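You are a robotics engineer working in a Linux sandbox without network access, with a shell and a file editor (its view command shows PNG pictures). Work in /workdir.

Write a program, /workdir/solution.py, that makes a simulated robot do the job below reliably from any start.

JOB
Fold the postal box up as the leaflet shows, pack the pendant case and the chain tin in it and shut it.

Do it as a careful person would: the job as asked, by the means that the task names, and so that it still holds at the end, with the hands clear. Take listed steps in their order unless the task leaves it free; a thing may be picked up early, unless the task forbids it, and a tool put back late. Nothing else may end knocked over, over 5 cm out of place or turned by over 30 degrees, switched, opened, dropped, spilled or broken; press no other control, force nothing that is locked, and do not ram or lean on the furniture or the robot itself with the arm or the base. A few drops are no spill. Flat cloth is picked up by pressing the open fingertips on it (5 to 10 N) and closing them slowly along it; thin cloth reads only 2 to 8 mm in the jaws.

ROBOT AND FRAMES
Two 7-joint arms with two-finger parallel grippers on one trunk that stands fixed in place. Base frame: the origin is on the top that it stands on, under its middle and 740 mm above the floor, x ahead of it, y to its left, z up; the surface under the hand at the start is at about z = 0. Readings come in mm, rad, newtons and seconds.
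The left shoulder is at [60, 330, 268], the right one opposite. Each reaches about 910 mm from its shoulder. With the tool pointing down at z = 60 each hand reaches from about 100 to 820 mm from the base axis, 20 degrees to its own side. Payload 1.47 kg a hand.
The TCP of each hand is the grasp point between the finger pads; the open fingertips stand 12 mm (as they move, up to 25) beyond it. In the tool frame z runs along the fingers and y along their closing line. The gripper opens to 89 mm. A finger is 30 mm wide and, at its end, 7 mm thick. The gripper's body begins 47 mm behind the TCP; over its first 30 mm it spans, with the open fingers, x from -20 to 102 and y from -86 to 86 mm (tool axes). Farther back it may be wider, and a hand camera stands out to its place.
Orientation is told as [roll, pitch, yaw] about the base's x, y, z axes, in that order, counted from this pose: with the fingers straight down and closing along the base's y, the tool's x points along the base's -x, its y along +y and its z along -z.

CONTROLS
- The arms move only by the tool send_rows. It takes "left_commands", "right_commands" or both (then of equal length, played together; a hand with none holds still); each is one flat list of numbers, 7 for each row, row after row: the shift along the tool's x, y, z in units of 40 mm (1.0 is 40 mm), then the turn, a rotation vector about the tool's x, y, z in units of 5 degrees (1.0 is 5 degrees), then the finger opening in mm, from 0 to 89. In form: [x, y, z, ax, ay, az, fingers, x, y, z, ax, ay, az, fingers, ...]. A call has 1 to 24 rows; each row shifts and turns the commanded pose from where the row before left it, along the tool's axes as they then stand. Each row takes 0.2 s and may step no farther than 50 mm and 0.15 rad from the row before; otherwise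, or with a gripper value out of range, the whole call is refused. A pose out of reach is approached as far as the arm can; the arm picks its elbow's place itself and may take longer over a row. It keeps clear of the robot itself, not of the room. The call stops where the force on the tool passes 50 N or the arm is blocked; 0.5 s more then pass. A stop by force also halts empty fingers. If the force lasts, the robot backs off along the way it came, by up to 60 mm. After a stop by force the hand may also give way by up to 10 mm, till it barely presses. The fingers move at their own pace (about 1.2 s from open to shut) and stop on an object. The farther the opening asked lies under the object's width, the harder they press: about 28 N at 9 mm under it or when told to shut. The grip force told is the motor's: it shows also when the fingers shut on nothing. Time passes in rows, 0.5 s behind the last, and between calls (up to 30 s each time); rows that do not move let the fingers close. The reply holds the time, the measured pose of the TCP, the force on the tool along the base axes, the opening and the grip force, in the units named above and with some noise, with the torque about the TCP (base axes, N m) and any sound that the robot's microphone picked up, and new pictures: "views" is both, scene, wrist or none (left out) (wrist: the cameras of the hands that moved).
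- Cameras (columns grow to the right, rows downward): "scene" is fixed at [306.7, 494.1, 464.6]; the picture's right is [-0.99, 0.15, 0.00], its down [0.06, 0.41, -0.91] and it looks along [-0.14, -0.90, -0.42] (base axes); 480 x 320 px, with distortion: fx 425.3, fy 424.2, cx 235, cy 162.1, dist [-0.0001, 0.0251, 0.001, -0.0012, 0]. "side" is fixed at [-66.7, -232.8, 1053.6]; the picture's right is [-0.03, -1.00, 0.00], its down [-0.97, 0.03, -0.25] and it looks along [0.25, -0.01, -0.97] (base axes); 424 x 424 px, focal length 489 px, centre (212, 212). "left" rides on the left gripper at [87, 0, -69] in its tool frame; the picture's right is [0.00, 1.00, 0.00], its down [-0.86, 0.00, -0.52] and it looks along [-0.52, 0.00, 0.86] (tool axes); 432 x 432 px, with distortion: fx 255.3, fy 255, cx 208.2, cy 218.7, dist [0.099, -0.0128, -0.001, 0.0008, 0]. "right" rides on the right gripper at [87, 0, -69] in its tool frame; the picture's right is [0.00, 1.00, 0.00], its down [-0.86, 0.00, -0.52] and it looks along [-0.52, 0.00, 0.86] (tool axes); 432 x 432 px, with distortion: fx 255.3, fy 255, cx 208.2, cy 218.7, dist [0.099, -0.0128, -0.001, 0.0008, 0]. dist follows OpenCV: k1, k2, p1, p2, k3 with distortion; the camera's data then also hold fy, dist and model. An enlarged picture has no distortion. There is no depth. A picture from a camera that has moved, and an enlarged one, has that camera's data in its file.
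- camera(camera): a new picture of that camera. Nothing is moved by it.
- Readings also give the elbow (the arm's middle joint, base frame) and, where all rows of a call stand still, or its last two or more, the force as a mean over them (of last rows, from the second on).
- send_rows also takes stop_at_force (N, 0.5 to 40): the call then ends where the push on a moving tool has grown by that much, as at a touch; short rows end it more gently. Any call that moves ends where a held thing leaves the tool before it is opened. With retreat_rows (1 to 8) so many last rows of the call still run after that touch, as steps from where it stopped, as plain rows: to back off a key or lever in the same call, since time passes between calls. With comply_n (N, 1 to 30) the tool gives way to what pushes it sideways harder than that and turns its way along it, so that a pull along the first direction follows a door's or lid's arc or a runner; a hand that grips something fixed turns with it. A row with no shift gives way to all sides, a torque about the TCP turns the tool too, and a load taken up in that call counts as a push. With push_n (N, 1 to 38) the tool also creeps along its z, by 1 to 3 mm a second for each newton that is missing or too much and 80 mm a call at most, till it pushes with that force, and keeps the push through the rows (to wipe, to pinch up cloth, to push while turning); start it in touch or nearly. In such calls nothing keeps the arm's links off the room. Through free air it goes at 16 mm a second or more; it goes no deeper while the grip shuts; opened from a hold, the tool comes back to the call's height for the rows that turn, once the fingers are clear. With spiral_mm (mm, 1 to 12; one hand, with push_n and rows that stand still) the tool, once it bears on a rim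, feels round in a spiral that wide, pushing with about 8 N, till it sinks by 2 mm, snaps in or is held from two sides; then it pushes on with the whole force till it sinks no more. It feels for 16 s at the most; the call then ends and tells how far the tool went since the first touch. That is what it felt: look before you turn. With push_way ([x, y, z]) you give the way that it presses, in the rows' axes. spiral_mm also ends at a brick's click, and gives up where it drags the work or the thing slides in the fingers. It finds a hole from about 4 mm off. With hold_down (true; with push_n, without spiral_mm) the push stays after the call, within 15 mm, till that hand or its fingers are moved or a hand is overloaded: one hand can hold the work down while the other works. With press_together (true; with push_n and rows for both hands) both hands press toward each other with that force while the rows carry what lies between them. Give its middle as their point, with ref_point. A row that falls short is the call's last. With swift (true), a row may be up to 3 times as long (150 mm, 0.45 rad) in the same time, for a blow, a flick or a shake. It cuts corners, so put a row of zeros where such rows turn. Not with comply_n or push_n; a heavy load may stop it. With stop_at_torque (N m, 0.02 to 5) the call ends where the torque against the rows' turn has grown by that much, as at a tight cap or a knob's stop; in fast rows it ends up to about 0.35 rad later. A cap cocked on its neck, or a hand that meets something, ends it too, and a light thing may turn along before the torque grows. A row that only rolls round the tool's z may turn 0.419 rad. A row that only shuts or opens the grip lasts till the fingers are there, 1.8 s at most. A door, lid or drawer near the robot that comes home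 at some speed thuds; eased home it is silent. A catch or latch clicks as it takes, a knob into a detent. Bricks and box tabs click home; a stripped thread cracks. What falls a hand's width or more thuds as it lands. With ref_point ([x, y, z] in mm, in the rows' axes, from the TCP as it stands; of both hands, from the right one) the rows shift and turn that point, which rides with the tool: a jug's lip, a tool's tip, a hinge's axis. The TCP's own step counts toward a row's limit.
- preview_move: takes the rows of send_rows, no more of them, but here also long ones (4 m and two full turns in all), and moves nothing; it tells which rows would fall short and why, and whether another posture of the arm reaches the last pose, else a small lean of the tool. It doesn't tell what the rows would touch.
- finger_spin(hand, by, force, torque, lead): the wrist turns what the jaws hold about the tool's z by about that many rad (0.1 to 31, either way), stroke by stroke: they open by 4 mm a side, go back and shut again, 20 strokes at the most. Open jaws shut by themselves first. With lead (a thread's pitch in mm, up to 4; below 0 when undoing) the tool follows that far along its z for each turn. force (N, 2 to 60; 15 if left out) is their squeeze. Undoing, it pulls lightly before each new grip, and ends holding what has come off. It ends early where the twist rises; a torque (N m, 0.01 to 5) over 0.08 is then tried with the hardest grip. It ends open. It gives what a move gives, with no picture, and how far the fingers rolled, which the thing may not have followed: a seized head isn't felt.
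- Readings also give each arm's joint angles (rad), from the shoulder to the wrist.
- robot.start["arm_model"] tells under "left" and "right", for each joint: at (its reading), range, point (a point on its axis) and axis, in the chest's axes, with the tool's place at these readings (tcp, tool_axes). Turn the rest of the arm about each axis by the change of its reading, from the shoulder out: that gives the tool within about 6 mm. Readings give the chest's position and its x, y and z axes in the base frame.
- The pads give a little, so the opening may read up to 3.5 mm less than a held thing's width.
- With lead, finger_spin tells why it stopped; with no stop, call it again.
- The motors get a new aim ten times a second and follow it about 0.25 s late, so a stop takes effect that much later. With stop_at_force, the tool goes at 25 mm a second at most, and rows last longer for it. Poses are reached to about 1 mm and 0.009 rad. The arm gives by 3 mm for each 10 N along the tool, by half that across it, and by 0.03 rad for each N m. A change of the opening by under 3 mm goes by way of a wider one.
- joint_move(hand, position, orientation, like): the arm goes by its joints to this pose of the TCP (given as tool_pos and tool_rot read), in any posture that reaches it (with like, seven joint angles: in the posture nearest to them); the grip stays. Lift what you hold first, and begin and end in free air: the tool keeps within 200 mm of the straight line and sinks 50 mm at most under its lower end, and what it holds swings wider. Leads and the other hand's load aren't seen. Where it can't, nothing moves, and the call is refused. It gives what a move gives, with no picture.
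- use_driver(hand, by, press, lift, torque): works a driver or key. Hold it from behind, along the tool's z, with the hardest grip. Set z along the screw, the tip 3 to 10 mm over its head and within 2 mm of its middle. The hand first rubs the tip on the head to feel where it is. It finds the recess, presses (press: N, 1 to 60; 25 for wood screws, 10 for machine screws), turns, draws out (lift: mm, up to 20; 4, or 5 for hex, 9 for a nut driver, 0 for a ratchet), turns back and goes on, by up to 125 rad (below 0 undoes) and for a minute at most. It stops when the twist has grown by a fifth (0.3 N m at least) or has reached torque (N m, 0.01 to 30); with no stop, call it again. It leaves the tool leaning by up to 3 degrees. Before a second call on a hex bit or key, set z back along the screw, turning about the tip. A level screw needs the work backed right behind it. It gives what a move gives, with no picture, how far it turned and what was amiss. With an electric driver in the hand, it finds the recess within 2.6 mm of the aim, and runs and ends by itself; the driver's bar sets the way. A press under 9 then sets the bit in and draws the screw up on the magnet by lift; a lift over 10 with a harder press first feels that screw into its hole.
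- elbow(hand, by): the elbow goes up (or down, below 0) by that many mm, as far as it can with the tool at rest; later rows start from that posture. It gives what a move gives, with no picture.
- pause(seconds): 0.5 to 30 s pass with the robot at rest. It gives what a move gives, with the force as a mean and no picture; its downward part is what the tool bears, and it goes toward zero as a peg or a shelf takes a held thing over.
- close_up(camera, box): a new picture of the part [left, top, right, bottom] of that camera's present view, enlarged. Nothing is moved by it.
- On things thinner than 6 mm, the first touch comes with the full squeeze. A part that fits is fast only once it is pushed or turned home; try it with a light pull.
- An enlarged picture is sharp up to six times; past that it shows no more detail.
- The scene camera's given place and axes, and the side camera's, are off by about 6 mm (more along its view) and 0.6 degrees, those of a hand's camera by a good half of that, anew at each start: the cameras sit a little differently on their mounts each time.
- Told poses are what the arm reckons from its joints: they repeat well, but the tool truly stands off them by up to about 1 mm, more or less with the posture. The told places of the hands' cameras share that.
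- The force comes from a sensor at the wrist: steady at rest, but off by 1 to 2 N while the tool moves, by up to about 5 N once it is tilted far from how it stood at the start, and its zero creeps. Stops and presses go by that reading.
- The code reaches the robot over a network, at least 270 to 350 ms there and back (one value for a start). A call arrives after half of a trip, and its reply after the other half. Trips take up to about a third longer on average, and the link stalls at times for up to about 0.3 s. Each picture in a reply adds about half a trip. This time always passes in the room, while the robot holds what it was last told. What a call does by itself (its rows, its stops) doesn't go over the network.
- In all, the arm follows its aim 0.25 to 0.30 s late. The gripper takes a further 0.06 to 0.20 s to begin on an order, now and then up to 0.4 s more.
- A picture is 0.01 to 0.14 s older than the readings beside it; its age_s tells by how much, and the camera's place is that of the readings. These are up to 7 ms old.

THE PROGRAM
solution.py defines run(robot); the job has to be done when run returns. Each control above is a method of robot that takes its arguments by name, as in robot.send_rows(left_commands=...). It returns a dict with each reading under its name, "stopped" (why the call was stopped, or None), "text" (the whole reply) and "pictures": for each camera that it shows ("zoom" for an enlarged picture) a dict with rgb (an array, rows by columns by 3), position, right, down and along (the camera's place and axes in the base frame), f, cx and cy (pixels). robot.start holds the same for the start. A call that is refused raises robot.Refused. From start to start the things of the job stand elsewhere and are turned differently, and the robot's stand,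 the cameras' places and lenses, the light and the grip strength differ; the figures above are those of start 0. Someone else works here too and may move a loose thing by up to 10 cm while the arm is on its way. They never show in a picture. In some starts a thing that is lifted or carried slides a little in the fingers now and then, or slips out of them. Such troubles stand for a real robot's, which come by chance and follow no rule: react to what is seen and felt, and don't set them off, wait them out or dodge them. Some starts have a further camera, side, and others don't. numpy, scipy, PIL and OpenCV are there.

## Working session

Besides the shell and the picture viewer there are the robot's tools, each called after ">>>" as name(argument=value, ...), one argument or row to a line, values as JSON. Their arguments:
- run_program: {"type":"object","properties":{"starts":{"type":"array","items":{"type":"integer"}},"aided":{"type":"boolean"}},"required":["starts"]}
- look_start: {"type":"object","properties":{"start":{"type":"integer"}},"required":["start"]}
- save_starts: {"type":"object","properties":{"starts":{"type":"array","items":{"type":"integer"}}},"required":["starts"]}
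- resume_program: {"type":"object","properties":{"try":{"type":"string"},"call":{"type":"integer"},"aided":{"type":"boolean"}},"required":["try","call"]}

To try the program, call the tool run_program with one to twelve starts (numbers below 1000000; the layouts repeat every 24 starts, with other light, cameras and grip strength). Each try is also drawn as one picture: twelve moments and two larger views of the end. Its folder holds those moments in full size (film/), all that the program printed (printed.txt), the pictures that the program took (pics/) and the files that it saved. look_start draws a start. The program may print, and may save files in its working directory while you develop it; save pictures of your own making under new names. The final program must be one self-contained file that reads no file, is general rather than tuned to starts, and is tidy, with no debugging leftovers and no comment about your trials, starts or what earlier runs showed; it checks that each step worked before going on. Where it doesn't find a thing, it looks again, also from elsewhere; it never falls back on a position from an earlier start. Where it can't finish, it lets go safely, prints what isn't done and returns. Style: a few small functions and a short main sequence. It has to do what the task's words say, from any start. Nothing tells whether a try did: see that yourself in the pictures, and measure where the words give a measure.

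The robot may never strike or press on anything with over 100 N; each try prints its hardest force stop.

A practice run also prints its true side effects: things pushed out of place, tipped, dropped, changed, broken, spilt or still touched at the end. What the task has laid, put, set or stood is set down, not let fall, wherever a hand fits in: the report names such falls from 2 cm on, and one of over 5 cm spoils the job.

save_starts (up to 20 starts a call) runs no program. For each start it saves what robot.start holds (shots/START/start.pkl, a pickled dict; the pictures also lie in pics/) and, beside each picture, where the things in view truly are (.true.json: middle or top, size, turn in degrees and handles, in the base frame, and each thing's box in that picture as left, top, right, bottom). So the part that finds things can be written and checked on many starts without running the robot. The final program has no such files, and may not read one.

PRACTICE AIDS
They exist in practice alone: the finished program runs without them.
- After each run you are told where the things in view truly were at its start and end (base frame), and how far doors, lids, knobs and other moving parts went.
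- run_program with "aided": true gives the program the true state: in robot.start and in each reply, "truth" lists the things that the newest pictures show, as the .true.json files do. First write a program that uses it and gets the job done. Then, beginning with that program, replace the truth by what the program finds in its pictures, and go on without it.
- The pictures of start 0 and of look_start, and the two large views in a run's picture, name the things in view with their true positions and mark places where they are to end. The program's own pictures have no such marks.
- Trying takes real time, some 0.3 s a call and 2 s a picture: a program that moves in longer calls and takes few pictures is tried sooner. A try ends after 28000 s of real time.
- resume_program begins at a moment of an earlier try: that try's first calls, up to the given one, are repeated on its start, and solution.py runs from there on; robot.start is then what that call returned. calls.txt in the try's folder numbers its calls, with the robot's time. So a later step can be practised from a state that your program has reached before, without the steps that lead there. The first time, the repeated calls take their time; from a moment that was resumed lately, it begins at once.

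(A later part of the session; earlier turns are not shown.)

```bash
cd /workdir; cat src/3_see.py src/4_room.py
```

```text
# ---------------------------------------------------------------- pictures

def chroma(rgb):
    """Log of red over green, log of blue over green, and log of green."""
    red, green, blue = np.moveaxis(np.log(cv2.GaussianBlur(rgb, (0, 0), 1.0) + 1), -1, 0)
    return np.stack([red - green, blue - green, green], axis=-1)


def table_colour(pictures):
    """The colour that one camera gives to the green table."""
    colours = np.vstack([chroma(p["rgb"].astype(np.float32))[::3, ::3].reshape(-1, 3) for p in pictures])
    colours = colours[colours[:, 2] > 3.9]
    greenness = -colours[:, :2].mean(axis=1)
    return np.median(colours[greenness > np.percentile(greenness, 92) - 0.03], axis=0)


class View:
    """A picture without distortion, sorted by colour against the table's green."""

    def __init__(self, camera, picture, table, mount):
        self.camera, self.mount = camera, mount
        self.lens = np.array([[picture["f"], 0, picture["cx"]], [0, picture.get("fy", picture["f"]), picture["cy"]], [0, 0, 1]])
        self.position = np.array(picture["position"], float)
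        self.axes = np.stack([picture[key] for key in ("right", "down", "along")], axis=1)
        rgb = cv2.undistort(picture["rgb"].astype(np.float32), self.lens, np.array(picture.get("dist", [0.0] * 5), float))
        red, blue, light = np.moveaxis(chroma(rgb) - [table[0], table[1], 0], -1, 0)
        self.seen = ndimage.binary_erosion(rgb.max(axis=-1) > 0, iterations=3)
        burnt = rgb[..., 0] > 240
        self.table = self.seen & (abs(red) < 0.07) & (abs(blue) < 0.07) & (light > 3.1) & ~burnt
        light = light - (np.median(light[self.table]) if self.table.sum() > 3000 else table[2])
        self.card = self.seen & (red > 0.11) & ((abs(red - blue - 0.27) < 0.1) & (light > -0.4) | burnt)
        self.wood = self.seen & (abs(red - blue - 0.52) < 0.14) & (light > -0.4)
        self.white = self.seen & (red > 0.06) & (red - blue < 0.2) & (light > 0.35) & ~burnt
        self.black = self.seen & (red > 0.06) & (blue > 0.085) & (light < 0.15)
        tint = cv2.blur(red - blue, (5, 5))
        tan = 1.0 * ((red > 0.11) & (abs(tint - 0.29) < 0.1))
        share, card_tint = cv2.blur(tan, (121, 121)), cv2.blur(tint * tan, (121, 121))
        plain = self.seen & ~self.table & (tint < np.where(share > 0.25, card_tint / (share + 1e-6) - 0.04, 0.38))
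        self.dark = ndimage.binary_closing(self.black | plain & (light < -0.5), iterations=3)
        self.pale = ndimage.binary_closing(plain & (red > 0.06) & (light > -0.3) & ~self.black, iterations=4)
        self.gaudy = self.seen & (red - blue > 1.0) & (light > -0.5)
        self.grey = self.seen & (light > -0.4) & (blue < 0.09)
        self.warmth = cv2.GaussianBlur(rgb[..., 0] * np.exp(-table[0]) - rgb[..., 1], (0, 0), 0.7).astype(np.float32)

    def placed(self, mount=None):
        """Position and axes of the camera with its mount's error (mm and degrees) taken out."""
        mount = self.mount if mount is None else mount
        return self.position + self.axes @ mount[:3], self.axes @ Rotation.from_rotvec(np.radians(mount[3:])).as_matrix()

    def project(self, points, mount=None):
        position, axes = self.placed(mount)
        local = (points - position) @ axes
        return local[..., :2] / np.maximum(local[..., 2:], 10) * np.diag(self.lens)[:2] + self.lens[:2, 2]


def sample(image, pixels):
    """The image at these pixels, 0 outside it."""
    pixels = np.clip(pixels, -9, 9999).astype(np.float32)
    return cv2.remap(image.astype(np.float32), pixels[..., 0], pixels[..., 1], cv2.INTER_LINEAR)


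def silhouette(view, place, corners):
    mask = np.zeros(view.table.shape, np.uint8)
    for panel in corners:
        cv2.fillPoly(mask, [np.round(view.project(to_base(place, panel)) * 16).astype(np.int32)], 1, shift=4)
    return mask


def outline(view, place, angles):
    """The rim points on the box's outline in a view: their numbers, pixels and outward directions,
    half the card's thickness there in pixels, and the pixels to a mm."""
    corners, points, directions, normals = shape(angles)
    pixels, ahead, face = (view.project(to_base(place, points + step)) for step in (0, directions, normals * CARD / 2))
    outward = unit(ahead - pixels)[:, ::-1] * [1, -1]
    covered = sample(silhouette(view, place, corners), pixels[:, None] + outward[:, None] * np.c_[[-5, -2.5, 2.5, 5]])
    outward *= np.sign(covered[:, 1] - covered[:, 2])[:, None]
    chosen = np.flatnonzero(abs(covered @ [1, 1, -1, -1]) > 1.7)
    half = abs(((face - pixels) * outward).sum(axis=1))
    scale = view.lens[0, 0] / np.linalg.norm(to_base(place, points) - view.position, axis=1)
    return chosen, pixels[chosen], outward[chosen], half[chosen], scale[chosen]


def find_edges(view, place, angles, reach):
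    """Rim points that show against the table: their numbers, the pixels where the card's mid plane
    ends in the picture, and the outward directions there. Looks `reach` mm to either side."""
    chosen, pixels, outward, half, scale = outline(view, place, angles)
    if len(chosen) == 0:
        return chosen, pixels, outward
    steps = np.arange(-int(reach * scale.max()) - 6, int(reach * scale.max()) + 7)
    line = pixels[:, None] + outward[:, None] * (half[:, None] + steps)[..., None]
    warmth = sample(view.warmth, line)
    fall = warmth[:, 2:-4] - warmth[:, 4:-2]
    allowed = sample(view.card, line)[:, :-6] * sample(view.table, line)[:, 6:] > 0.3
    allowed &= abs(steps[3:-3]) <= reach * scale[:, None] + 1
    best = np.argmax((fall * allowed / (1 + abs(steps[3:-3]) / 20))[:, 1:-1], axis=1) + 1
    before, peak, after = (fall[np.arange(len(best)), best + k] for k in (-1, 0, 1))
    found = allowed[np.arange(len(best)), best] & (peak > 4) & (peak >= np.maximum(before, after))
    offset = steps[best + 3] + 0.5 * (after - before) / np.maximum(2 * peak - before - after, 1e-3)
    return chosen[found], (pixels + outward * offset[:, None])[found], outward[found]


def agreement(views, place, angles):
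    """How many points of the box's outline the views bear out, and how many they speak against."""
    good = bad = 0
    for view in views:
        chosen, pixels, outward, half, scale = outline(view, place, angles)
        if len(chosen):
            across = pixels[:, None] + outward[:, None] * (half[:, None] + (2 + 2 * scale[:, None]) * [-1, 1])[..., None]
            card, table = sample(view.card, across) > 0.5, sample(view.table, across) > 0.5
            good, bad = good + (card[:, 0] & table[:, 1]).sum(), bad + (table[:, 0] | card.all(axis=1)).sum()
    return good, bad


def gauge(views, place, angles, names):
    """The angles, with those of some folds changed so that the least table lies inside the box's outline
    and the least card outside it."""

    def misfit(trial):
        corners = shape({**angles, **trial}, 300)[0]
        change = sum(abs(angle - angles.get(name, 0)) for name, angle in trial.items())
        return 6 * change + sum(np.where(silhouette(view, place, corners), view.table, view.card).sum() for view in views)

    choices = [[angles.get(name, 0), *range(-70 if "ear" in name else 0, 101, 10)] for name in names]
    return {**angles, **min((dict(zip(names, values)) for values in product(*choices)), key=misfit)}


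class Tracker:
    """Fits the box to the hand cameras' views, and learns the errors of their mounts on the way."""

    def __init__(self):
        self.mounts = np.zeros(12)
        self.certainty = np.diag(np.tile([2.2, 2.2, 5.0, 0.3, 0.3, 0.3], 2) ** -2.0)

    def mount(self, camera):
        return self.mounts.reshape(2, 6)[HANDS.index(camera)] if camera in HANDS else np.zeros(6)

    @staticmethod
    def residuals(state, angles, loose, views, edges):
        points = to_base(state[12:15], shape({**angles, **dict(zip(loose, state[15:]))})[1])
        mounts = dict(zip(HANDS, state[:12].reshape(2, 6)))
        return np.concatenate([((view.project(points[chosen], mounts[view.camera]) - pixels) * outward).sum(axis=1)
                               for view, (chosen, pixels, outward) in zip(views, edges)])

    def fit(self, views, place, angles, loose=(), reaches=(16, 10, 6, 3, 3), learn=False):
        """The place, the angles (those in `loose` may change) and how far off the place may be."""
        prior = np.r_[self.mounts, place, [angles.get(name, 0.0) for name in loose]]
        weight = np.diag(np.r_[np.zeros(12), np.r_[40, 40, 15, [12.0] * len(loose)] ** -2.0])
        weight[:12, :12] = self.certainty
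        state = prior.copy()
        for reach in reaches:
            now = {**angles, **dict(zip(loose, state[15:]))}
            for view in views:
                view.mount = state[:12].reshape(2, 6)[HANDS.index(view.camera)].copy()
            edges = [find_edges(view, state[12:15], now, reach) for view in views]
            errors = self.residuals(state, angles, loose, views, edges)
            slopes = np.array([self.residuals(state + 0.1 * step, angles, loose, views, edges) - errors
                               for step in np.eye(len(state))]).T / 0.1
            change = np.zeros(len(state))
            for width in (reach, reach / 2, reach / 4):
                trust = 0.15 / (1 + ((errors + slopes @ change) / width) ** 2) ** 2
                total = weight + slopes.T * trust @ slopes
                change = np.linalg.solve(total, weight @ (prior - state) - slopes.T * trust @ errors)
            state += change
        spread = np.linalg.inv(total)
        if learn:
            self.mounts[:], self.certainty = state[:12], np.linalg.inv(spread[:12, :12])
        doubt = np.sqrt(np.diag(spread)[12:15] @ [1, 1, 4])
        return state[12:15], {**angles, **dict(zip(loose, state[15:]))}, doubt
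# ---------------------------------------------------------------- the room

CELL = 4.0
CORNER = np.array([-400.0, -900.0])
GRID = np.stack(np.meshgrid(np.arange(290) * CELL + CORNER[0], np.arange(450) * CELL + CORNER[1], 0, indexing="ij"), -1)[:, :, 0]
# The robot's own columns and camera pole, as rods with two ends and a radius.
FIXTURES = np.array([(60, 330, 0, 60, 330, 270, 62), (60, -330, 0, 60, -330, 270, 62), (0, 0, 0, 0, 0, 50, 54),
                     (-100, 0, 90, 48, 0, 90, 40), (0, 0, 110, -138, 0, 690, 26)], float)
BOARD = np.array([(-50, -95, 9), (50, -95, 9), (50, 95, 9), (-50, 95, 9)], float)
SHELF_EDGE, SHELF_HEIGHT = 415.0, 600.0


def cells(points):
    index = np.clip(np.round((points[..., :2] - CORNER) / CELL).astype(int), 0, np.array(GRID.shape[:2]) - 1)
    return index[..., 0], index[..., 1]


def footprint(polygons, place):
    mask = np.zeros(GRID.shape[:2], np.uint8)
    for polygon in polygons:
        cv2.fillPoly(mask, [np.stack(cells(to_base(place, polygon))[::-1], -1).astype(np.int32)], 1)
    return mask > 0


def distance_from(mask):
    """For each cell, how far it lies outside the mask; negative inside it."""
    if not mask.any():
        return np.full(mask.shape, 999.0)
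    return CELL * np.where(mask, 0.5 - ndimage.distance_transform_edt(mask), ndimage.distance_transform_edt(~mask) - 0.5)


def large_patches(mask, size):
    """The patches of a mask that cover more than a square of this size."""
    patches = ndimage.label(mask)[0]
    return mask & (np.bincount(patches.ravel())[patches] * CELL ** 2 > size ** 2)


def hull(mask):
    """The convex hull of a mask's large patches."""
    corners = cv2.convexHull(np.argwhere(large_patches(ndimage.binary_opening(mask, iterations=2), 150))[:, ::-1].astype(np.int32))
    return cv2.fillConvexPoly(np.zeros(mask.shape, np.uint8), corners, 1) > 0


def votes(views, kind, height=0.0):
    """For each cell, how many views show this kind of colour at this height."""
    total = np.zeros(GRID.shape[:2])
    for view in views:
        points = GRID + UP * height
        near = np.linalg.norm(points - view.position, axis=-1) < 2.7 * (view.position[2] - height)
        total += near * (sample(getattr(view, kind), view.project(points)) > 0.5)
    return total


def search(evidence, polygons, yaws, rim=0, allowed=True):
    """The place at which these polygons cover the most evidence, and the mean evidence there,
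    less that of a rim so many cells wide round them. Only the allowed cells count as places."""
    best = (None, -np.inf)
    half = int(max(np.linalg.norm(polygon[:, :2], axis=1).max() for polygon in polygons) / CELL) + rim + 2
    for yaw in yaws:
        inside = np.zeros((2 * half + 1,) * 2, np.uint8)
        for polygon in polygons:
            cv2.fillPoly(inside, [np.round(to_base((0, 0, yaw), polygon)[:, 1::-1] / CELL + half).astype(np.int32)], 1)
        pattern = inside / inside.sum()
        if rim:
            away = ndimage.distance_transform_edt(inside == 0)
            around = (away > 1.5) & (away <= rim + 1)
            pattern -= around / around.sum()
        score = cv2.filter2D(evidence.astype(np.float32), -1, pattern, borderType=cv2.BORDER_CONSTANT) * allowed
        if score.max() > best[1]:
            best = np.r_[GRID[np.unravel_index(score.argmax(), score.shape)][:2], yaw], score.max()
    return best


def search_box(views, angles, yaws):
    """A rough place of the box anywhere on the table, or None."""
    evidence = np.where(votes(views, "table") > 0, -1.0, np.minimum(votes(views, "card") - 0.5 * votes(views, "white"), 2) / 2)
    place, score = search(evidence, [panel for panel in shape(angles)[0] if panel[:, 2].max() < 30], yaws, rim=8 if angles else 0)
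    return place if score > 0.3 else None


def search_board(views):
    """The place of the wooden board that the things lie on, or None."""
    evidence = np.where(votes(views, "table", 9) > 0, -1.0, np.minimum(votes(views, "wood", 9), 1))
    place, score = search(evidence, [BOARD], range(0, 180, 3))
    return place if score > 0.25 else None


# A thing shows as a patch of one shade, whose middle lies at about one level whether it is on the board or not.
Thing = namedtuple("Thing", "name width shade level outline yaws")
THINGS = [Thing("pendant case", 54, "dark", 15, np.array([37 * heading(a) for a in range(45, 360, 90)]), range(0, 90, 3)),
          Thing("chain tin", 49, "pale", 24, np.array([23 * heading(a) for a in range(0, 360, 15)]), [0])]


def search_thing(views, thing, allowed):
    """The place of a thing among the allowed cells, as the view that shows it best has it, or None."""
    bare = votes(views, "table", thing.level) + votes(views, "wood", thing.level) > 0
    allowed = allowed & ~ndimage.binary_erosion(bare, iterations=2)
    place, score = max((search(votes([view], thing.shade, thing.level), [thing.outline], thing.yaws, 4, allowed) for view in views),
                       key=lambda found: found[1])
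    return place if score > 0.84 else None


def fixture_gap(points):
    gap = np.inf
    for rod in FIXTURES:
        span, offset = rod[3:6] - rod[:3], points - rod[:3]
        offset -= np.clip(offset @ span / (span @ span), 0, 1)[..., None] * span
        gap = np.minimum(gap, np.sqrt((offset * offset).sum(-1)) - rod[6])
    return gap


class Room:
    """Where the table bears, and how far each place is from what stands on or around it."""

    def __init__(self, views, box_cover, board):
        table = votes(views, "table") > 0
        self.support = -distance_from(hull(table))
        table |= ndimage.binary_dilation(box_cover, iterations=3) & (votes(views, "card") > 0) | (fixture_gap(GRID) < 45)
        on_board = footprint([BOARD], board) if board is not None else np.zeros_like(table)
        table = ndimage.binary_closing(table | ndimage.binary_dilation(on_board, iterations=4), iterations=2)
        drop = ~table & (votes(views, "black") > votes(views, "grey"))
        x = GRID[..., 0]
        abreast = abs(x[:, 0] - 80) < 60
        beyond = (table[abreast].mean(axis=0) > 0.5) & (np.cumsum(table[::-1], axis=0)[::-1] == 0)
        drop |= beyond & (drop[beyond].mean() > 0.4)
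        behind_robot = (fixture_gap(GRID) < 140) & (-150 < x) & (x < 60) & (votes(views, "gaudy") == 0)
        free = table | drop | behind_robot | ndimage.binary_dilation(box_cover, iterations=2)
        taken = ~ndimage.binary_closing(free, iterations=2)
        large, no_wall = large_patches(taken, 220), (x < 60) & ((table | drop)[abreast].mean(axis=0) > 0.5)
        self.fixed = [(80.0, distance_from(taken & ~large)), (280.0, distance_from(large)), (999.0, distance_from(large & ~no_wall))]
        self.loose = [(30.0, distance_from(on_board))]

    def with_loose(self, *obstacles):
        """This room with other loose things in it, each given as a height and a mask."""
        room = copy.copy(self)
        room.loose = [(height, distance_from(mask)) for height, mask in obstacles]
        return room

    def things_gap(self, points):
        index, gap = cells(points), np.inf
        for height, away in self.fixed + self.loose:
            beside, over = away[index], points[..., 2] - height
            gap = np.minimum(gap, np.where((beside > 0) & (over > 0), np.hypot(beside, over), np.maximum(beside, over)))
        return gap

    def arm_gap(self, hand, balls):
        """Least gap between an arm (in one or many postures) and the room."""
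        centres, radii = balls[0][..., UPPER_ARM:, :], balls[1][UPPER_ARM:]
        shelf = np.hypot(np.maximum(SHELF_EDGE - centres[..., 0], 0), np.maximum(SHELF_HEIGHT - centres[..., 2], 0))
        shoulder = np.linalg.norm(centres - SHOULDER[OTHER[hand]], axis=-1) - 115
        return (np.min([self.things_gap(centres), fixture_gap(centres), shelf, shoulder], axis=0) - radii).min(axis=-1)

    def box_gap(self, places, angles):
        """Least gap between the box (at one or many places) and the room; flat card slips under the robot."""
        outline = box_points(angles)
        points = to_base(places, outline)
        gap = self.things_gap(points).min(axis=-1)
        if (outline[:, 2] > 5).any():
            gap = np.minimum(gap, fixture_gap(points[..., outline[:, 2] > 5, :]).min(axis=-1))
        return gap

    def bearing(self, places, points):
        """How far inside the table's edge the outermost of these points of the box frame lies."""
        return self.support[cells(to_base(places, np.array(points, float)))].min(axis=-1)
```

```bash
cd /workdir; cat tail.py; cat dry2.py; cat lg.sh tr.sh; cat ed.py; ls
```

```text
# ======== development tail ========
import pickle,os,sys,glob,time,traceback,zlib
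np.set_printoptions(precision=1,suppress=True,linewidth=200)
class Spy:
    def __init__(s,robot):
        s._r=robot; s.Refused=robot.Refused; s.start=robot.start; s.n=0; s.t=robot.start.get('t',0); s.truth={}; s.f=open('log.txt','w'); s.looks=open('looks.pkl','wb'); s.aided='truth' in robot.start; s.job=None; s.shots=[]
    def say(s,*a): print(f'#{s.n} t{s.t:.0f}',*a,file=s.f,flush=True)
    def __getattr__(s,name):
        def call(**kw):
            s.n+=1
            try: r=getattr(s._r,name)(**kw)
            except s._r.Refused as e: s.say('REFUSED',name,str(e)[:200]); raise
            s.t=r.get('t',s.t)
            if name=='camera':
                for t in r.get('truth',[]): s.truth[t['name'].replace('postal box ','')]=t
                return r
            s.truth={}; o=[]
            pl=s.job.sight.place if s.job.sight.place is not None else np.zeros(3); B=turn(UP,pl[2])
            for h in HANDS:
                if h+'_commands' in kw or kw.get('hand')==h or np.linalg.norm(r[h+'_force'])>6:
                    R=Rotation.from_euler('xyz',r[h+'_tool_rot']).as_matrix()@TOOL_DOWN; g=r[h+'_opening']
                    e=np.linalg.norm(np.array(r[h+'_tool_pos'])-s.job.arms.aims[h].tcp)
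                    o.append(f"{h[0]} {(r[h+'_tool_pos']+R[:,2]*tip_length(g)-pl*[1,1,0])@B} F{r[h+'_force']@B} g{g} e{e:.0f}"+(f" q3={r[h+'_joint angles'][2]:.1f}" if abs(r[h+'_joint angles'][2])>.25 else ''))
            s.say('  ',name[:2],*o,('STOP '+r['stopped'][:110]) if r['stopped'] else '',('HEARD '+str(r['heard'])) if r.get('heard') else '')
            if name=='send_rows' and s.aided and s.__dict__.get('acting') in TRACE:
                T={}
                for c in ('scene','left','right'):
                    for t in s._r.camera(camera=c).get('truth',[]): T[t['name'].replace('postal box ','')]=t
                A=true_state(T)[1]; s.say('      TR',*[f'{short(k)}={A[k]:.0f}' for k in TRACE[s.acting] if k in A])
            return r
        return call
def true_state(T):
    A={('flap' if k=='lid flap' else k.replace('lid wing','wing')):t['now'] for k,t in T.items() if 'now' in t}
    K={'postal box':(0,0),'left side':(-86.5,0),'right side':(86.5,0),'back wall':(0,71.6),'front wall':(0,-71.6)}
    if abs(A.get('back wall',9))<3: K['lid']=(0,122.6)
    a=np.array([K[n] for n in K if n in T]); w=np.array([T[n].get('pivot',T[n].get('centre'))[:2] for n in K if n in T])
    if len(a)<3: return (np.r_[T['postal box']['centre'][:2],T['postal box']['yaw']] if 'postal box' in T else np.full(3,np.nan)),A
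    a0,w0=a-a.mean(0),w-w.mean(0); y=np.degrees(np.arctan2((a0[:,0]*w0[:,1]-a0[:,1]*w0[:,0]).sum(),(a0*w0).sum()))
    return np.r_[w.mean(0)-turn(UP,y)[:2,:2]@a.mean(0),y],A
def short(k): return ''.join(w[0] for w in k.split()) if ' ' in k else k
def wrap(cls,name):
    def deco(f):
        old=getattr(cls,name); setattr(cls,name,lambda s,*a,**k:f(old,s,*a,**k))
    return deco
@wrap(View,'__init__')
def _(old,s,camera,picture,table,mount):
    old(s,camera,picture,table,mount); s.raw=(camera,{**{k:v for k,v in picture.items() if k!='rgb'},'png':cv2.imencode('.png',picture['rgb'])[1]},table)
@wrap(Sight,'recognise')
def _(old,s,views,guesses,unsure=None):
    r=s.arms.robot; before=(dict(s.angles),s.tracker.mounts.copy(),s.tracker.certainty.copy()); ok=old(s,views,guesses,unsure)
    if r.aided and unsure: r.camera(camera='scene')
    tp,A=true_state(r.truth); e=(s.place-tp) if ok else np.full(3,np.nan); e[2]=(e[2]+180)%360-180
    pickle.dump(dict(n=r.n,raw=[v.raw for v in views],guesses=guesses,unsure=unsure,before=before,ok=ok,place=s.place,angles=s.angles,true=(tp,A),T=r.truth),r.looks); r.looks.flush()
    r.say('LOOK',len(views),'ok' if ok else 'FAIL',s.place,'err',e@turn(UP,tp[2]) if r.aided else '','agree',*(agreement(views,s.place,s.angles) if ok else ()),
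          ' '.join(f"{short(k)}={s.angles.get(k,0):.0f}/{A.get(k,np.nan):.0f}" for k in PANELS if unsure and (k in unsure or abs(A.get(k,s.angles.get(k,0))-s.angles.get(k,0))>10)))
    return ok
@wrap(Sight,'spot_things')
def _(old,s,views,things=THINGS):
    r=s.arms.robot; p=old(s,views,things)
    pickle.dump(dict(n=r.n,raw=[v.raw for v in views],things=[t.name for t in things],T=r.truth,found=p),r.looks); r.looks.flush()
    r.say('SPOT',*[(t.name,s.things.get(t.name),r.truth.get(t.name,{}).get('centre'),r.truth.get(t.name,{}).get('yaw')) for t in things],'last',p); return p
@wrap(Job,'act')
def _(old,s,act,option,hand,place):
    s.arms.robot.say('ACT',getattr(act,'func',act).__name__,{k:v for k,v in getattr(act,'keywords',{}).items()},hand,{k:(v[-1] if k=='places' else v.tip if k=='pose' else v) for k,v in option.items()})
    s.arms.robot.acting=getattr(act,'func',act).__name__
    try: old(s,act,option,hand,place)
    finally: s.arms.robot.acting=None
@wrap(Job,'advance')
def _(old,s):
    r=s.arms.robot; g=s.sight; r.say('SNAP',[x.name for x in s.stages[0]])
    if s.stages[0][0].name in STOP_AT: raise Failure('dev stop')
    if not os.path.exists('room.pkl'): pickle.dump(g.room.__dict__,open('room.pkl','wb'))
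    pickle.dump(dict(sight={k:v for k,v in g.__dict__.items() if k not in('arms','tracker','room','latest')},tracker=g.tracker.__dict__,stages=[[x.name for x in st] for st in s.stages],
                     aims={h:tuple(a) for h,a in s.arms.aims.items()},reading={k:v for k,v in s.arms.reading.items() if k!='pictures'}),open(f'snap{r.n}.pkl','wb'))
    try: old(s)
    except (Upset,Failure) as e:
        r.say('!!',type(e).__name__,e); r.ups=r.__dict__.get('ups',0)+(not isinstance(e,Moved))
        if r.ups>=MAX_UPSETS: raise Failure('dev limit')
        raise
@wrap(Job,'__init__')
def _(old,s,robot): old(s,robot); robot.job=s
@wrap(Sight,'survey')
def _(old,s):
    r=s.arms.robot
    if r.start.get('t',1)==0: return old(s)
    folder,n=open('/workdir/resume.txt').read().split(); folder=glob.glob(f'/workdir/runs/{folder}*')[0]
    d=pickle.load(open(f'{folder}/snap{n}.pkl','rb')); s.__dict__.update(d['sight']); s.tracker.__dict__.update(d['tracker']); r.n=int(n)
    s.room=Room.__new__(Room); s.room.__dict__.update(pickle.load(open(f'{folder}/room.pkl','rb')))
    s.arms.aims={h:Aim(*a) for h,a in d['aims'].items()}; s.arms.reading=d['reading']
    by={x.name:x for st in STAGES for x in st}; left={k for st in d['stages'] for k in st}; r.job.stages=[z for z in ([x for x in st if x.name in left] for st in STAGES) if z]
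MAX_UPSETS=5
TRACE={}
STOP_AT=()
_run=run
def run(robot):
    spy=Spy(robot)
    try: _run(spy)
    except Exception: spy.say(traceback.format_exc()); print('CRASH')
    if spy.aided:
        for c in spy.start['pictures'] if 0 else ('scene','left','right'): spy.camera(camera=c)
        spy.say('END',*true_state(spy.truth))
"""dev: whole program on a kinematic stand-in with drawn pictures. usage: dry2.py LAYOUT..."""
import sys,io,time,traceback,contextlib
from t_room import *
import prog
np.set_printoptions(precision=0,suppress=True)
class Fake:
    class Refused(Exception): pass
    def __init__(s,n):
        log=survey(n); s.start=log[0]; s.old=[(k,p) for k,p,r in pics(log[1:]) if k in HANDS]; T=tru(log)
        s.col={c:table_colour([p for k,p in s.old if k==c]) for c in HANDS}
        s.place=boxpose(T); s.angles={}; s.packed={}; s.r=dict(s.start); s.t=0; s.n=0; s.worst=[]; s.job=None; s.ctx=''
        b=T['order board']; s.board=np.r_[b['centre'][:2],b['yaw']]; s.things={t.name:np.r_[T[t.name]['centre'][:2],b['yaw']] for t in THINGS}
        s.p={h:[np.array(s.r[h+'_tool_pos']),Rotation.from_euler('xyz',s.r[h+'_tool_rot']).as_matrix()@TOOL_DOWN,s.r[h+'_opening'],np.array(s.r[h+'_joint angles'])] for h in HANDS}
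    def out(s):
        r=dict(stopped=None,t=s.t); s.n+=1
        for h,(p,R,g,q) in s.p.items():
            r.update({h+'_tool_pos':p,h+'_tool_rot':Rotation.from_matrix(R@TOOL_DOWN).as_euler('xyz'),h+'_opening':g,h+'_force':np.zeros(3),h+'_joint angles':q})
        return r
    def chk(s,kind):
        B={h:body(h,s.p[h][3],s.p[h][2]) for h in HANDS}; g=gaps_between(*B.values()).min(); s.worst.append((g,'arms',kind,s.ctx))
        if s.job.sight.room and 'case' not in s.ctx and 'tin' not in s.ctx:
            for h in HANDS: s.worst.append((s.job.sight.room.arm_gap(h,B[h]),'room',kind,s.ctx))
        if kind=='jm':
            box=to_base(s.place,box_points(s.angles))
            for h in HANDS: s.worst.append((gaps_between(B[h],(box,np.zeros(len(box)))).min(),'box',kind,s.ctx))
    def send_rows(s,left_commands=None,right_commands=None,**kw):
        rows={h:np.reshape(c,(-1,7)) for h,c in(('left',left_commands),('right',right_commands)) if c}
        n={len(c) for c in rows.values()}; assert len(n)==1; n=n.pop(); s.t+=.2*n+.9
        for i in range(n):
            for h,c in rows.items():
                w=c[i]; p,R,g,q=s.p[h]; assert n<=24 and np.linalg.norm(w[:3])*40<=50 and np.radians(np.linalg.norm(w[3:6])*5)<=.15 and 0<=w[6]<=89
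                p,R=p+R@w[:3]*40,R@Rotation.from_rotvec(np.radians(w[3:6]*5)).as_matrix(); g=max(w[6],50) if s.job.arms.carrier==h else w[6]
                q,sp=solve(h,Pose(p+R[:,2]*tip_length(g),R,g)); s.worst.append((sp*250,'reach','rows',s.ctx)); s.p[h]=[p,R,g,q]
            s.chk('rows')
        return s.out()
    def joint_move(s,hand,position,orientation,like):
        q0=s.p[hand][3]; s.t+=1.7+1.05*abs(like-q0).max()
        for q in np.linspace(q0,like,25): s.p[hand][3]=q; s.chk('jm')
        s.p[hand][:2]=np.array(position),Rotation.from_euler('xyz',orientation).as_matrix()@TOOL_DOWN
        return s.out()
    def pause(s,seconds): s.t+=seconds; return s.out()
    def camera(s,camera):
        s.t+=.6; s.n+=1
        for i,(k,p) in enumerate(s.old):
            if k==camera: return dict(pictures={k:s.old.pop(i)[1]})
        p,R=s.p[camera][:2]; c=s.col[camera]
        pic=dict(position=p+R@[87,0,-69],right=R[:,1],down=R@unit(np.array([-.86,0,-.52])),along=R@unit(np.array([-.52,0,.86])),f=255,cx=216,cy=216)
        colour=lambda r,b,l:tuple(float(x) for x in np.minimum(np.exp(np.array([c[0]+r,0,c[1]+b])+np.log(90)+l),255))
        im=np.zeros((432,432,3),np.uint8); im[:]=colour(0,0,0); A=np.stack([pic[k] for k in('right','down','along')],1)
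        def poly(P,col):
            L=(P-pic['position'])@A; cv2.fillPoly(im,[np.round((L[:,:2]/np.maximum(L[:,2:],10)*255+216)*16).astype(np.int32)],col,cv2.LINE_AA,4)
        poly(to_base(s.board,BOARD),colour(.32,-.19,.3))
        for P in shape(s.angles)[0]: poly(to_base(s.place,P),colour(.2,-.04,.7))
        for t in THINGS:
            if t.name in s.things: poly(to_base(s.things[t.name],t.outline*1.06+UP*t.level),colour(.14,.12,-.4) if t.width>50 else colour(.16,.03,.8))
            if t.name in s.packed: poly(to_base(s.place,t.outline*1.06+UP*t.level+[*s.packed[t.name],0]),colour(.14,.12,-.4) if t.width>50 else colour(.16,.03,.8))
        return dict(pictures={camera:dict(pic,rgb=im)})
prog.compliance=lambda h,q:np.zeros((3,3)); Hand.press=lambda s,l:np.zeros(3); Hand.check_width=Hand.check_support=lambda s,*a:None; Hand.feel=lambda s,f=Hand.feel:(f(s)[0],np.array([0,0,3.]))
_act,_do=Job.act,Job.do
def act(j,a,option,hand,place):
    f=j.arms.robot; name=getattr(a,'func',a).__name__; f.log.append(f'{name[:5]}' if name in('slide','drag','nudge') else ''); _act(j,a,option,hand,place)
    if a in (slide,drag):
        d=option['places'][-1]*(1 if a is slide else .7); f.place=np.r_[to_base(f.place,np.array([[d[0],d[1],0]]))[0,:2],f.place[2]+d[2]]; f.log[-1]=f"{name[0].upper()}{hand[0]}"
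    elif name=='nudge':
        d=option["places"][-1]*[1,1,.85]; f.place=np.r_[to_base(f.place,np.array([[d[0],d[1],0]]))[0,:2],f.place[2]+d[2]]; f.log[-1]=f"N{hand[0]}"
    elif a is set_down: f.packed[f.step.name]=option['spot']
    elif a is pick_up: f.things.pop(f.step.name)
    else: f.angles.update(f.step.result); f.log.append(''.join(w[0] for w in f.step.name.split())+':'+hand[0]+(f'@{f.place}' if f.place is not f.last else '')); f.last=f.place
def do(j,step,*a): j.arms.robot.step=step; j.arms.robot.ctx=step.name; _do(j,step,*a); j.arms.robot.ctx='after '+step.name.split()[0]
Job.act,Job.do=act,do
_init=Job.__init__
def init(j,robot): _init(j,robot); robot.job=j
Job.__init__=init
def one(n):
    f=Fake(n); f.log=[]; f.last=None; t=time.time(); o=io.StringIO()
    with contextlib.redirect_stdout(o):
        try: prog.run(f)
        except Exception: print(traceback.format_exc()[-900:])
    w={}
    for g,*k in sorted(f.worst,key=lambda x:x[0]):
        if g<6: w.setdefault((k[0],k[1]),(round(g),k[2]))
    txt=list(dict.fromkeys(l[:110] for l in o.getvalue().splitlines())) if 'Traceback' not in o.getvalue() else o.getvalue().splitlines()
    return f"{n}: cpu {time.time()-t:.0f} sim {f.t:.0f} calls {f.n} "+' '.join(x for x in f.log if x and ('-v' in sys.argv or ':' not in x)).replace('  ',' ')+(f'\n   tight {w}' if w else '')+''.join('\n   '+l for l in txt)
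if __name__=='__main__':
    from multiprocessing import Pool
    with Pool(2) as P:
        for o in P.imap(one,[int(a) for a in sys.argv[1:] if a[0]!='-']): print(o,flush=True)
# lg.sh RUN [from to]: summary or detail
if [ -z "$2" ]; then grep -v '^#[0-9]* t[0-9]*    ' runs/$1/log.txt | grep -v SNAP | awk '!(/LOOK/ && !/=/ && / ok /)' | sed -e 's/array//g' -e 's/agree//' -e "s/[{}']//g" -e 's/  */ /g' | cut -c1-${W:-190}
else awk -v a=$2 -v b=$3 '{n=substr($1,2)+0} n>=a && n<=b' runs/$1/log.txt | sed -e 's/  */ /g' -e 's/\[ /[/g' | cut -c1-${W:-190}; fi
#!/bin/bash
# tr.sh RUN PATTERN [lines]: log from the first ACT matching, TR lines joined
awk -v pat="ACT $2" '$0~pat{n++} n>=1' runs/$1/log.txt | sed -e ':a;N;$!ba;s/\n#[0-9]* t[0-9]* *TR/ |/g' | sed -e 's/  */ /g' | cut -c1-${W:-170} | head -${3:-40}
def sub(f,a,b):
    f='/workdir/src/'+f+'.py' if '.' not in f else f
    t=open(f).read(); assert t.count(a)==1,(f,t.count(a),a); open(f,'w').write(t.replace(a,b))
def between(f,a,b,new):
    f='/workdir/src/'+f+'.py' if '.' not in f else f
    t=open(f).read(); assert t.count(a)==1,(f,t.count(a),a); i=t.index(a); j=t.index(b,i+1) if b else len(t); open(f,'w').write(t[:i]+new+t[j:])
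__pycache__
build.py
carve.pkl
carve.py
carve2.py
comp.py
dbg.pkl
dry.py
dry2.py
e1.py
ed.py
g.py
geo.py
inbox.pkl
lay.py
lg.sh
lib0.py
o12.txt
o13.txt
o2.txt
o20.txt
o21.txt
ortho.py
ov.py
pics
pl.py
prog.py
proto19.py
rec.py
resume.txt
runs
shots
solution.py
sph.py
src
src_038
src_old
start0
stuck.pkl
sv.py
t_blk.py
t_d2.py
t_d3.py
t_d4.py
t_d5.py
t_d6.py
t_d7.py
t_d8.py
t_dbg.py
t_hold.py
t_i.py
t_i2.py
t_in.py
t_in2.py
t_l.py
t_m2.py
t_map.py
t_n.py
t_plan.py
t_room.py
t_see.py
t_st.py
t_survey.py
t_v.py
tail.py
tools.py
tr.sh
v
```

```bash
cd /workdir; ls runs/047_start69 | head -20; cat runs/047_start69/printed.txt | tail -8; ./lg.sh 047_start69 | tail -22
```

```text
calls.txt
film
film.png
log.txt
looks.pkl
pics
printed.txt
room.pkl
snap101.pkl
snap112.pkl
snap122.pkl
snap13.pkl
snap146.pkl
snap167.pkl
snap183.pkl
snap204.pkl
snap226.pkl
snap241.pkl
snap26.pkl
snap264.pkl
anew: stopped in row 5 (left hand): the force on the tool passed its limit at 50 N (the readings are from after the stop); the commanded pose is now the measured one
anew: stopped in row 5 (left hand): the force on the tool passed its limit at 50 N (the readings are from after the stop); the commanded pose is now the measured one
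anew: stopped (left hand): the held thing left the tool; the commanded pose is now the measured one
anew: the pendant case has been moved
anew: the lid is not folded far enough
giving up, dev limit; not done: lid's edge
#645 t1323 ACT pick_up left width: 54, floor: np.float64(9.0), lean: 0, camera: 0
#652 t1337 !! Upset stopped (left hand): the held thing left the tool; the commanded pose is now the measured one
#655 t1338 LOOK 2 FAIL [ 286.7 92.3 2160.6] err [nan nan nan] 
#664 t1354 SPOT (pendant case, ([232., -68., 63.]), [229.0, -66.0, 19.0], -27.0) last [232. -68. 63.]
#664 t1354 !! Moved the pendant case has been moved
#670 t1359 SPOT (pendant case, ([228., -68., 57.]), [229.0, -66.0, 19.0], -27.0) last [228. -68. 57.]
#670 t1359 ACT pick_up right width: 54, floor: np.float64(9.0), lean: 0, camera: 0
#681 t1379 ACT set_down right spot: (38, 2), floor: 3.0, width: 54, lean: 0, camera: 180
#688 t1388 SPOT (pendant case, ([324., 92., 3.]), [323.0, 94.0, 13.0], 91.0) last [324. 92. 3.]
#695 t1404 ACT shut_lid left flip: 0
#718 t1449 LOOK 2 ok [ 286.9 93.8 2161.5] err [0.9 2.1 0.7] 212 2 bw=87/88 lid=91/92 flap=88/88
#723 t1458 ACT press_lid left lean: 0, along: 0, camera: -90
#730 t1467 LOOK 2 FAIL [ 286.7 94.4 2161.1] err [nan nan nan] lid=89/93
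#735 t1474 LOOK 2 ok [ 285.8 93.4 2160.9] err [-0.2 1.2 0.2] 266 6 lid=85/93
#740 t1480 LOOK 4 ok [ 285.8 93.8 2160.9] err [-0.2 1.6 0.1] 593 11 lid=85/93
#740 t1480 !! Short the lid is not folded far enough
#746 t1490 ACT press_lid left lean: 0, along: 0, camera: -90
#753 t1498 LOOK 2 FAIL [ 285.4 93.6 2161.1] err [nan nan nan] lid=83/93
#758 t1505 LOOK 2 ok [ 285.9 93.6 2161. ] err [0.1 1.6 0.2] 270 1 lid=85/93
#763 t1511 LOOK 4 ok [ 285.7 93.8 2160.9] err [-0.1 1.8 0.2] 600 8 lid=85/93
#763 t1511 !! Short the lid is not folded far enough
#766 t1511 END [285.8 92. 0.7] lid: 92.9, wall top: 93.3, flap: 86.6, right wing: 95.5, left wing: 90.6, inner wall: 86.1, back wall: 87.6, front wall: 89.5, left side: 90.2, right side: 89.
```

```bash
cd /workdir; ./lg.sh 047_start61 335 350; echo; ./lg.sh 047_start68 26 37; echo; ./lg.sh 047_start69 100 120
```

```text
#335 t670 se l [0.1 -10.2 114.9] F[0.6 -0.3 -0.5] g0.0 e0 
#336 t672 se l [0.1 -10.1 12.3] F[0.8 -0.6 -0.1] g0.0 e1 
#337 t674 se l [-0. -10.8 3.2] F[0.9 -3.1 21.7] g0.0 e8 
#338 t675 se l [-0. -10.8 3.1] F[2.9 -3.8 32. ] g0.0 e11 
#339 t676 se l [-0. -10.8 3. ] F[2.8 -3.7 32.1] g0.0 e11 r [0.2 292.2 118.7] F[0. 0. -0.1] g29.6 e0 
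#340 t678 se l [-0.1 -10.8 3. ] F[2.7 -3.5 31.9] g0.0 e11 r [0.1 292.1 13.7] F[0.1 0.3 0.1] g29.6 e0 
#341 t680 se l [-0.1 -10.7 3. ] F[2.8 -3.6 31.9] g0.0 e11 r [0.4 293.4 3.8] F[3.9 4. 10.7] g30.0 e3 
#342 t681 se l [-0.1 -10.7 3. ] F[2.7 -3.9 32.1] g0.0 e11 r [-0.4 283.4 4.7] F[1.5 5.6 8.9] g30.4 e3 
#343 t682 se l [-0.1 -10.7 3. ] F[2.6 -3.6 32.1] g0.0 e11 r [-0.4 282.7 4.8] F[-0.6 9.1 2.3] g31.2 e2 
#344 t685 se l [-0.2 -10.8 3. ] F[2.6 -3.7 32. ] g0.0 e11 r [0.8 232.5 143.4] F[0.1 0.3 -0.3] g29.6 e1 
#345 t687 se l [-0.2 -10.8 3. ] F[2.6 -3.8 32.1] g0.0 e11 r [1.1 288.5 131.3] F[0.1 0.1 -0.3] g29.6 e1 
#346 t689 se l [-0.1 -10.7 3. ] F[2.5 -3.5 32.1] g0.0 e11 r [0.3 295. 13.1] F[0. 0. 0.3] g29.6 e1 q3=-0.5 
#347 t690 se r [-1.4 281.6 16. ] F[0.2 -0.1 -0.1] g29.6 e147 q3=-0.5 STOP stopped in row 4 (left hand): the force on the tool passed its limit at 50 N (the readings are from after the 
#347 t690 !! Upset stopped in row 4 (left hand): the force on the tool passed its limit at 50 N (the readings are from after the stop); the commanded pose is now the measured one
#348 t693 se r [-1.7 282.1 115.4] F[-0.3 0.4 -0.4] g29.6 e1 q3=-0.4 
#349 t696 se l [0.5 -13.2 113.8] F[0.4 -0.3 -0.3] g0.0 e2 

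#26 t60 se r [-68.7 -157.2 305.6] F[0.3 -0.1 0.1] g0.0 e0 
#27 t62 jo l [223.2 95.9 249.5] F[0.2 0.6 -0.1] g0.0 e229 
#28 t64 jo r [64.8 -0. 114.9] F[0.6 -0.3 0.2] g0.0 e281 
#30 t64 LOOK 2 ok [151.6 -159.3 89.6] err [-0.6 1.2 0.3] agree 110 1 
#30 t64 ACT drag {} right {'pose': array([65., 0., 3.]), 'places': array([10.1, -31.6, -0. ])}
#31 t67 se r [65.1 -0.2 114.7] F[0.2 -0.1 0.2] g0.0 e0 
#32 t69 se r [64.4 0.8 10.9] F[0.1 -0.1 0.5] g0.0 e1 
#33 t70 se r [65.2 0.6 3.3] F[-0.1 1.9 7.1] g0.0 e3 
#34 t71 se r [65.2 0.5 3.2] F[-0.7 -0. 10.1] g0.0 e4 
#35 t73 se r [74.8 -15.7 3.3] F[0.3 0.2 1.5] g0.0 e17 STOP stopped in row 5 (right hand): the force on the tool passed its limit at 50 N (the readings are from after the 
#35 t73 !! Upset stopped in row 5 (right hand): the force on the tool passed its limit at 50 N (the readings are from after the stop); the commanded pose is now the measured one
#36 t76 se r [74.4 -15.7 115.4] F[0.2 -0.2 -0.1] g0.0 e1 

#101 t255 LOOK 2 ok [240.9 166.7 87.3] err [1.8 -1.1 -0.1] agree 142 16 
#101 t255 SNAP ['left side']
#102 t259 se l [85.3 1.8 114. ] F[-0.2 0.9 -0.3] g0.0 e1 
#103 t263 jo l [42.9 -35.1 115.1] F[-0. 0.2 0.4] g0.0 e41 
#104 t265 jo r [-161.3 -34.5 115.1] F[-0.3 -0.4 -0.2] g0.0 e243 
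#106 t265 LOOK 2 ok [239.6 165.8 87.3] err [1. 0.2 -0.1] agree 164 4 
#106 t265 ACT fold_side {'side': -1} right {'lean': 32, 'toward': 0, 'distance': 130, 'camera': 90, 'along': -35}
#107 t267 se l [43.2 -34.9 115.2] F[-0. 0.2 0.3] g0.0 e0 
#108 t269 se l [42.6 -35.9 23.8] F[0.3 1.9 5.8] g0.0 e11 STOP stopped in row 5 (left hand): the force on the tool passed its limit at 50 N (the readings are from after the 
#108 t269 !! Upset stopped in row 5 (left hand): the force on the tool passed its limit at 50 N (the readings are from after the stop); the commanded pose is now the measured one
#109 t272 se l [42.7 -34.7 113.9] F[0.1 0.2 0.2] g0.0 e2 
#112 t272 LOOK 2 ok [240.9 165.9 87.4] err [0.9 -0.1 -0. ] agree 182 4 ls=0/0 lfe=0/0 lbe=0/0
#112 t272 SNAP ['left side']
#113 t280 jo l [43.1 -35.2 115.1] F[-0. 0.1 0.4] g0.0 e1 
#114 t281 jo r [-161.9 -34.9 115.4] F[-0.2 -0.3 -0.3] g0.0 e1 
#116 t281 LOOK 2 ok [241.1 166.1 87.5] err [1.2 -0.3 0. ] agree 185 6 
#116 t281 ACT fold_side {'side': -1} right {'lean': 32, 'toward': 0, 'distance': 130, 'camera': -90, 'along': -35}
#117 t283 se l [42.9 -35.1 115. ] F[0.1 0.1 0.5] g0.0 e1 
#118 t285 se l [41.7 -35.7 24.1] F[0.1 2.5 6.3] g0.0 e11 STOP stopped in row 5 (left hand): the force on the tool passed its limit at 50 N (the readings are from after the 
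#118 t285 !! Upset stopped in row 5 (left hand): the force on the tool passed its limit at 50 N (the readings are from after the stop); the commanded pose is now the measured one
#119 t288 se l [41.8 -34.8 114.7] F[0.2 0.2 0.6] g0.0 e1 
```

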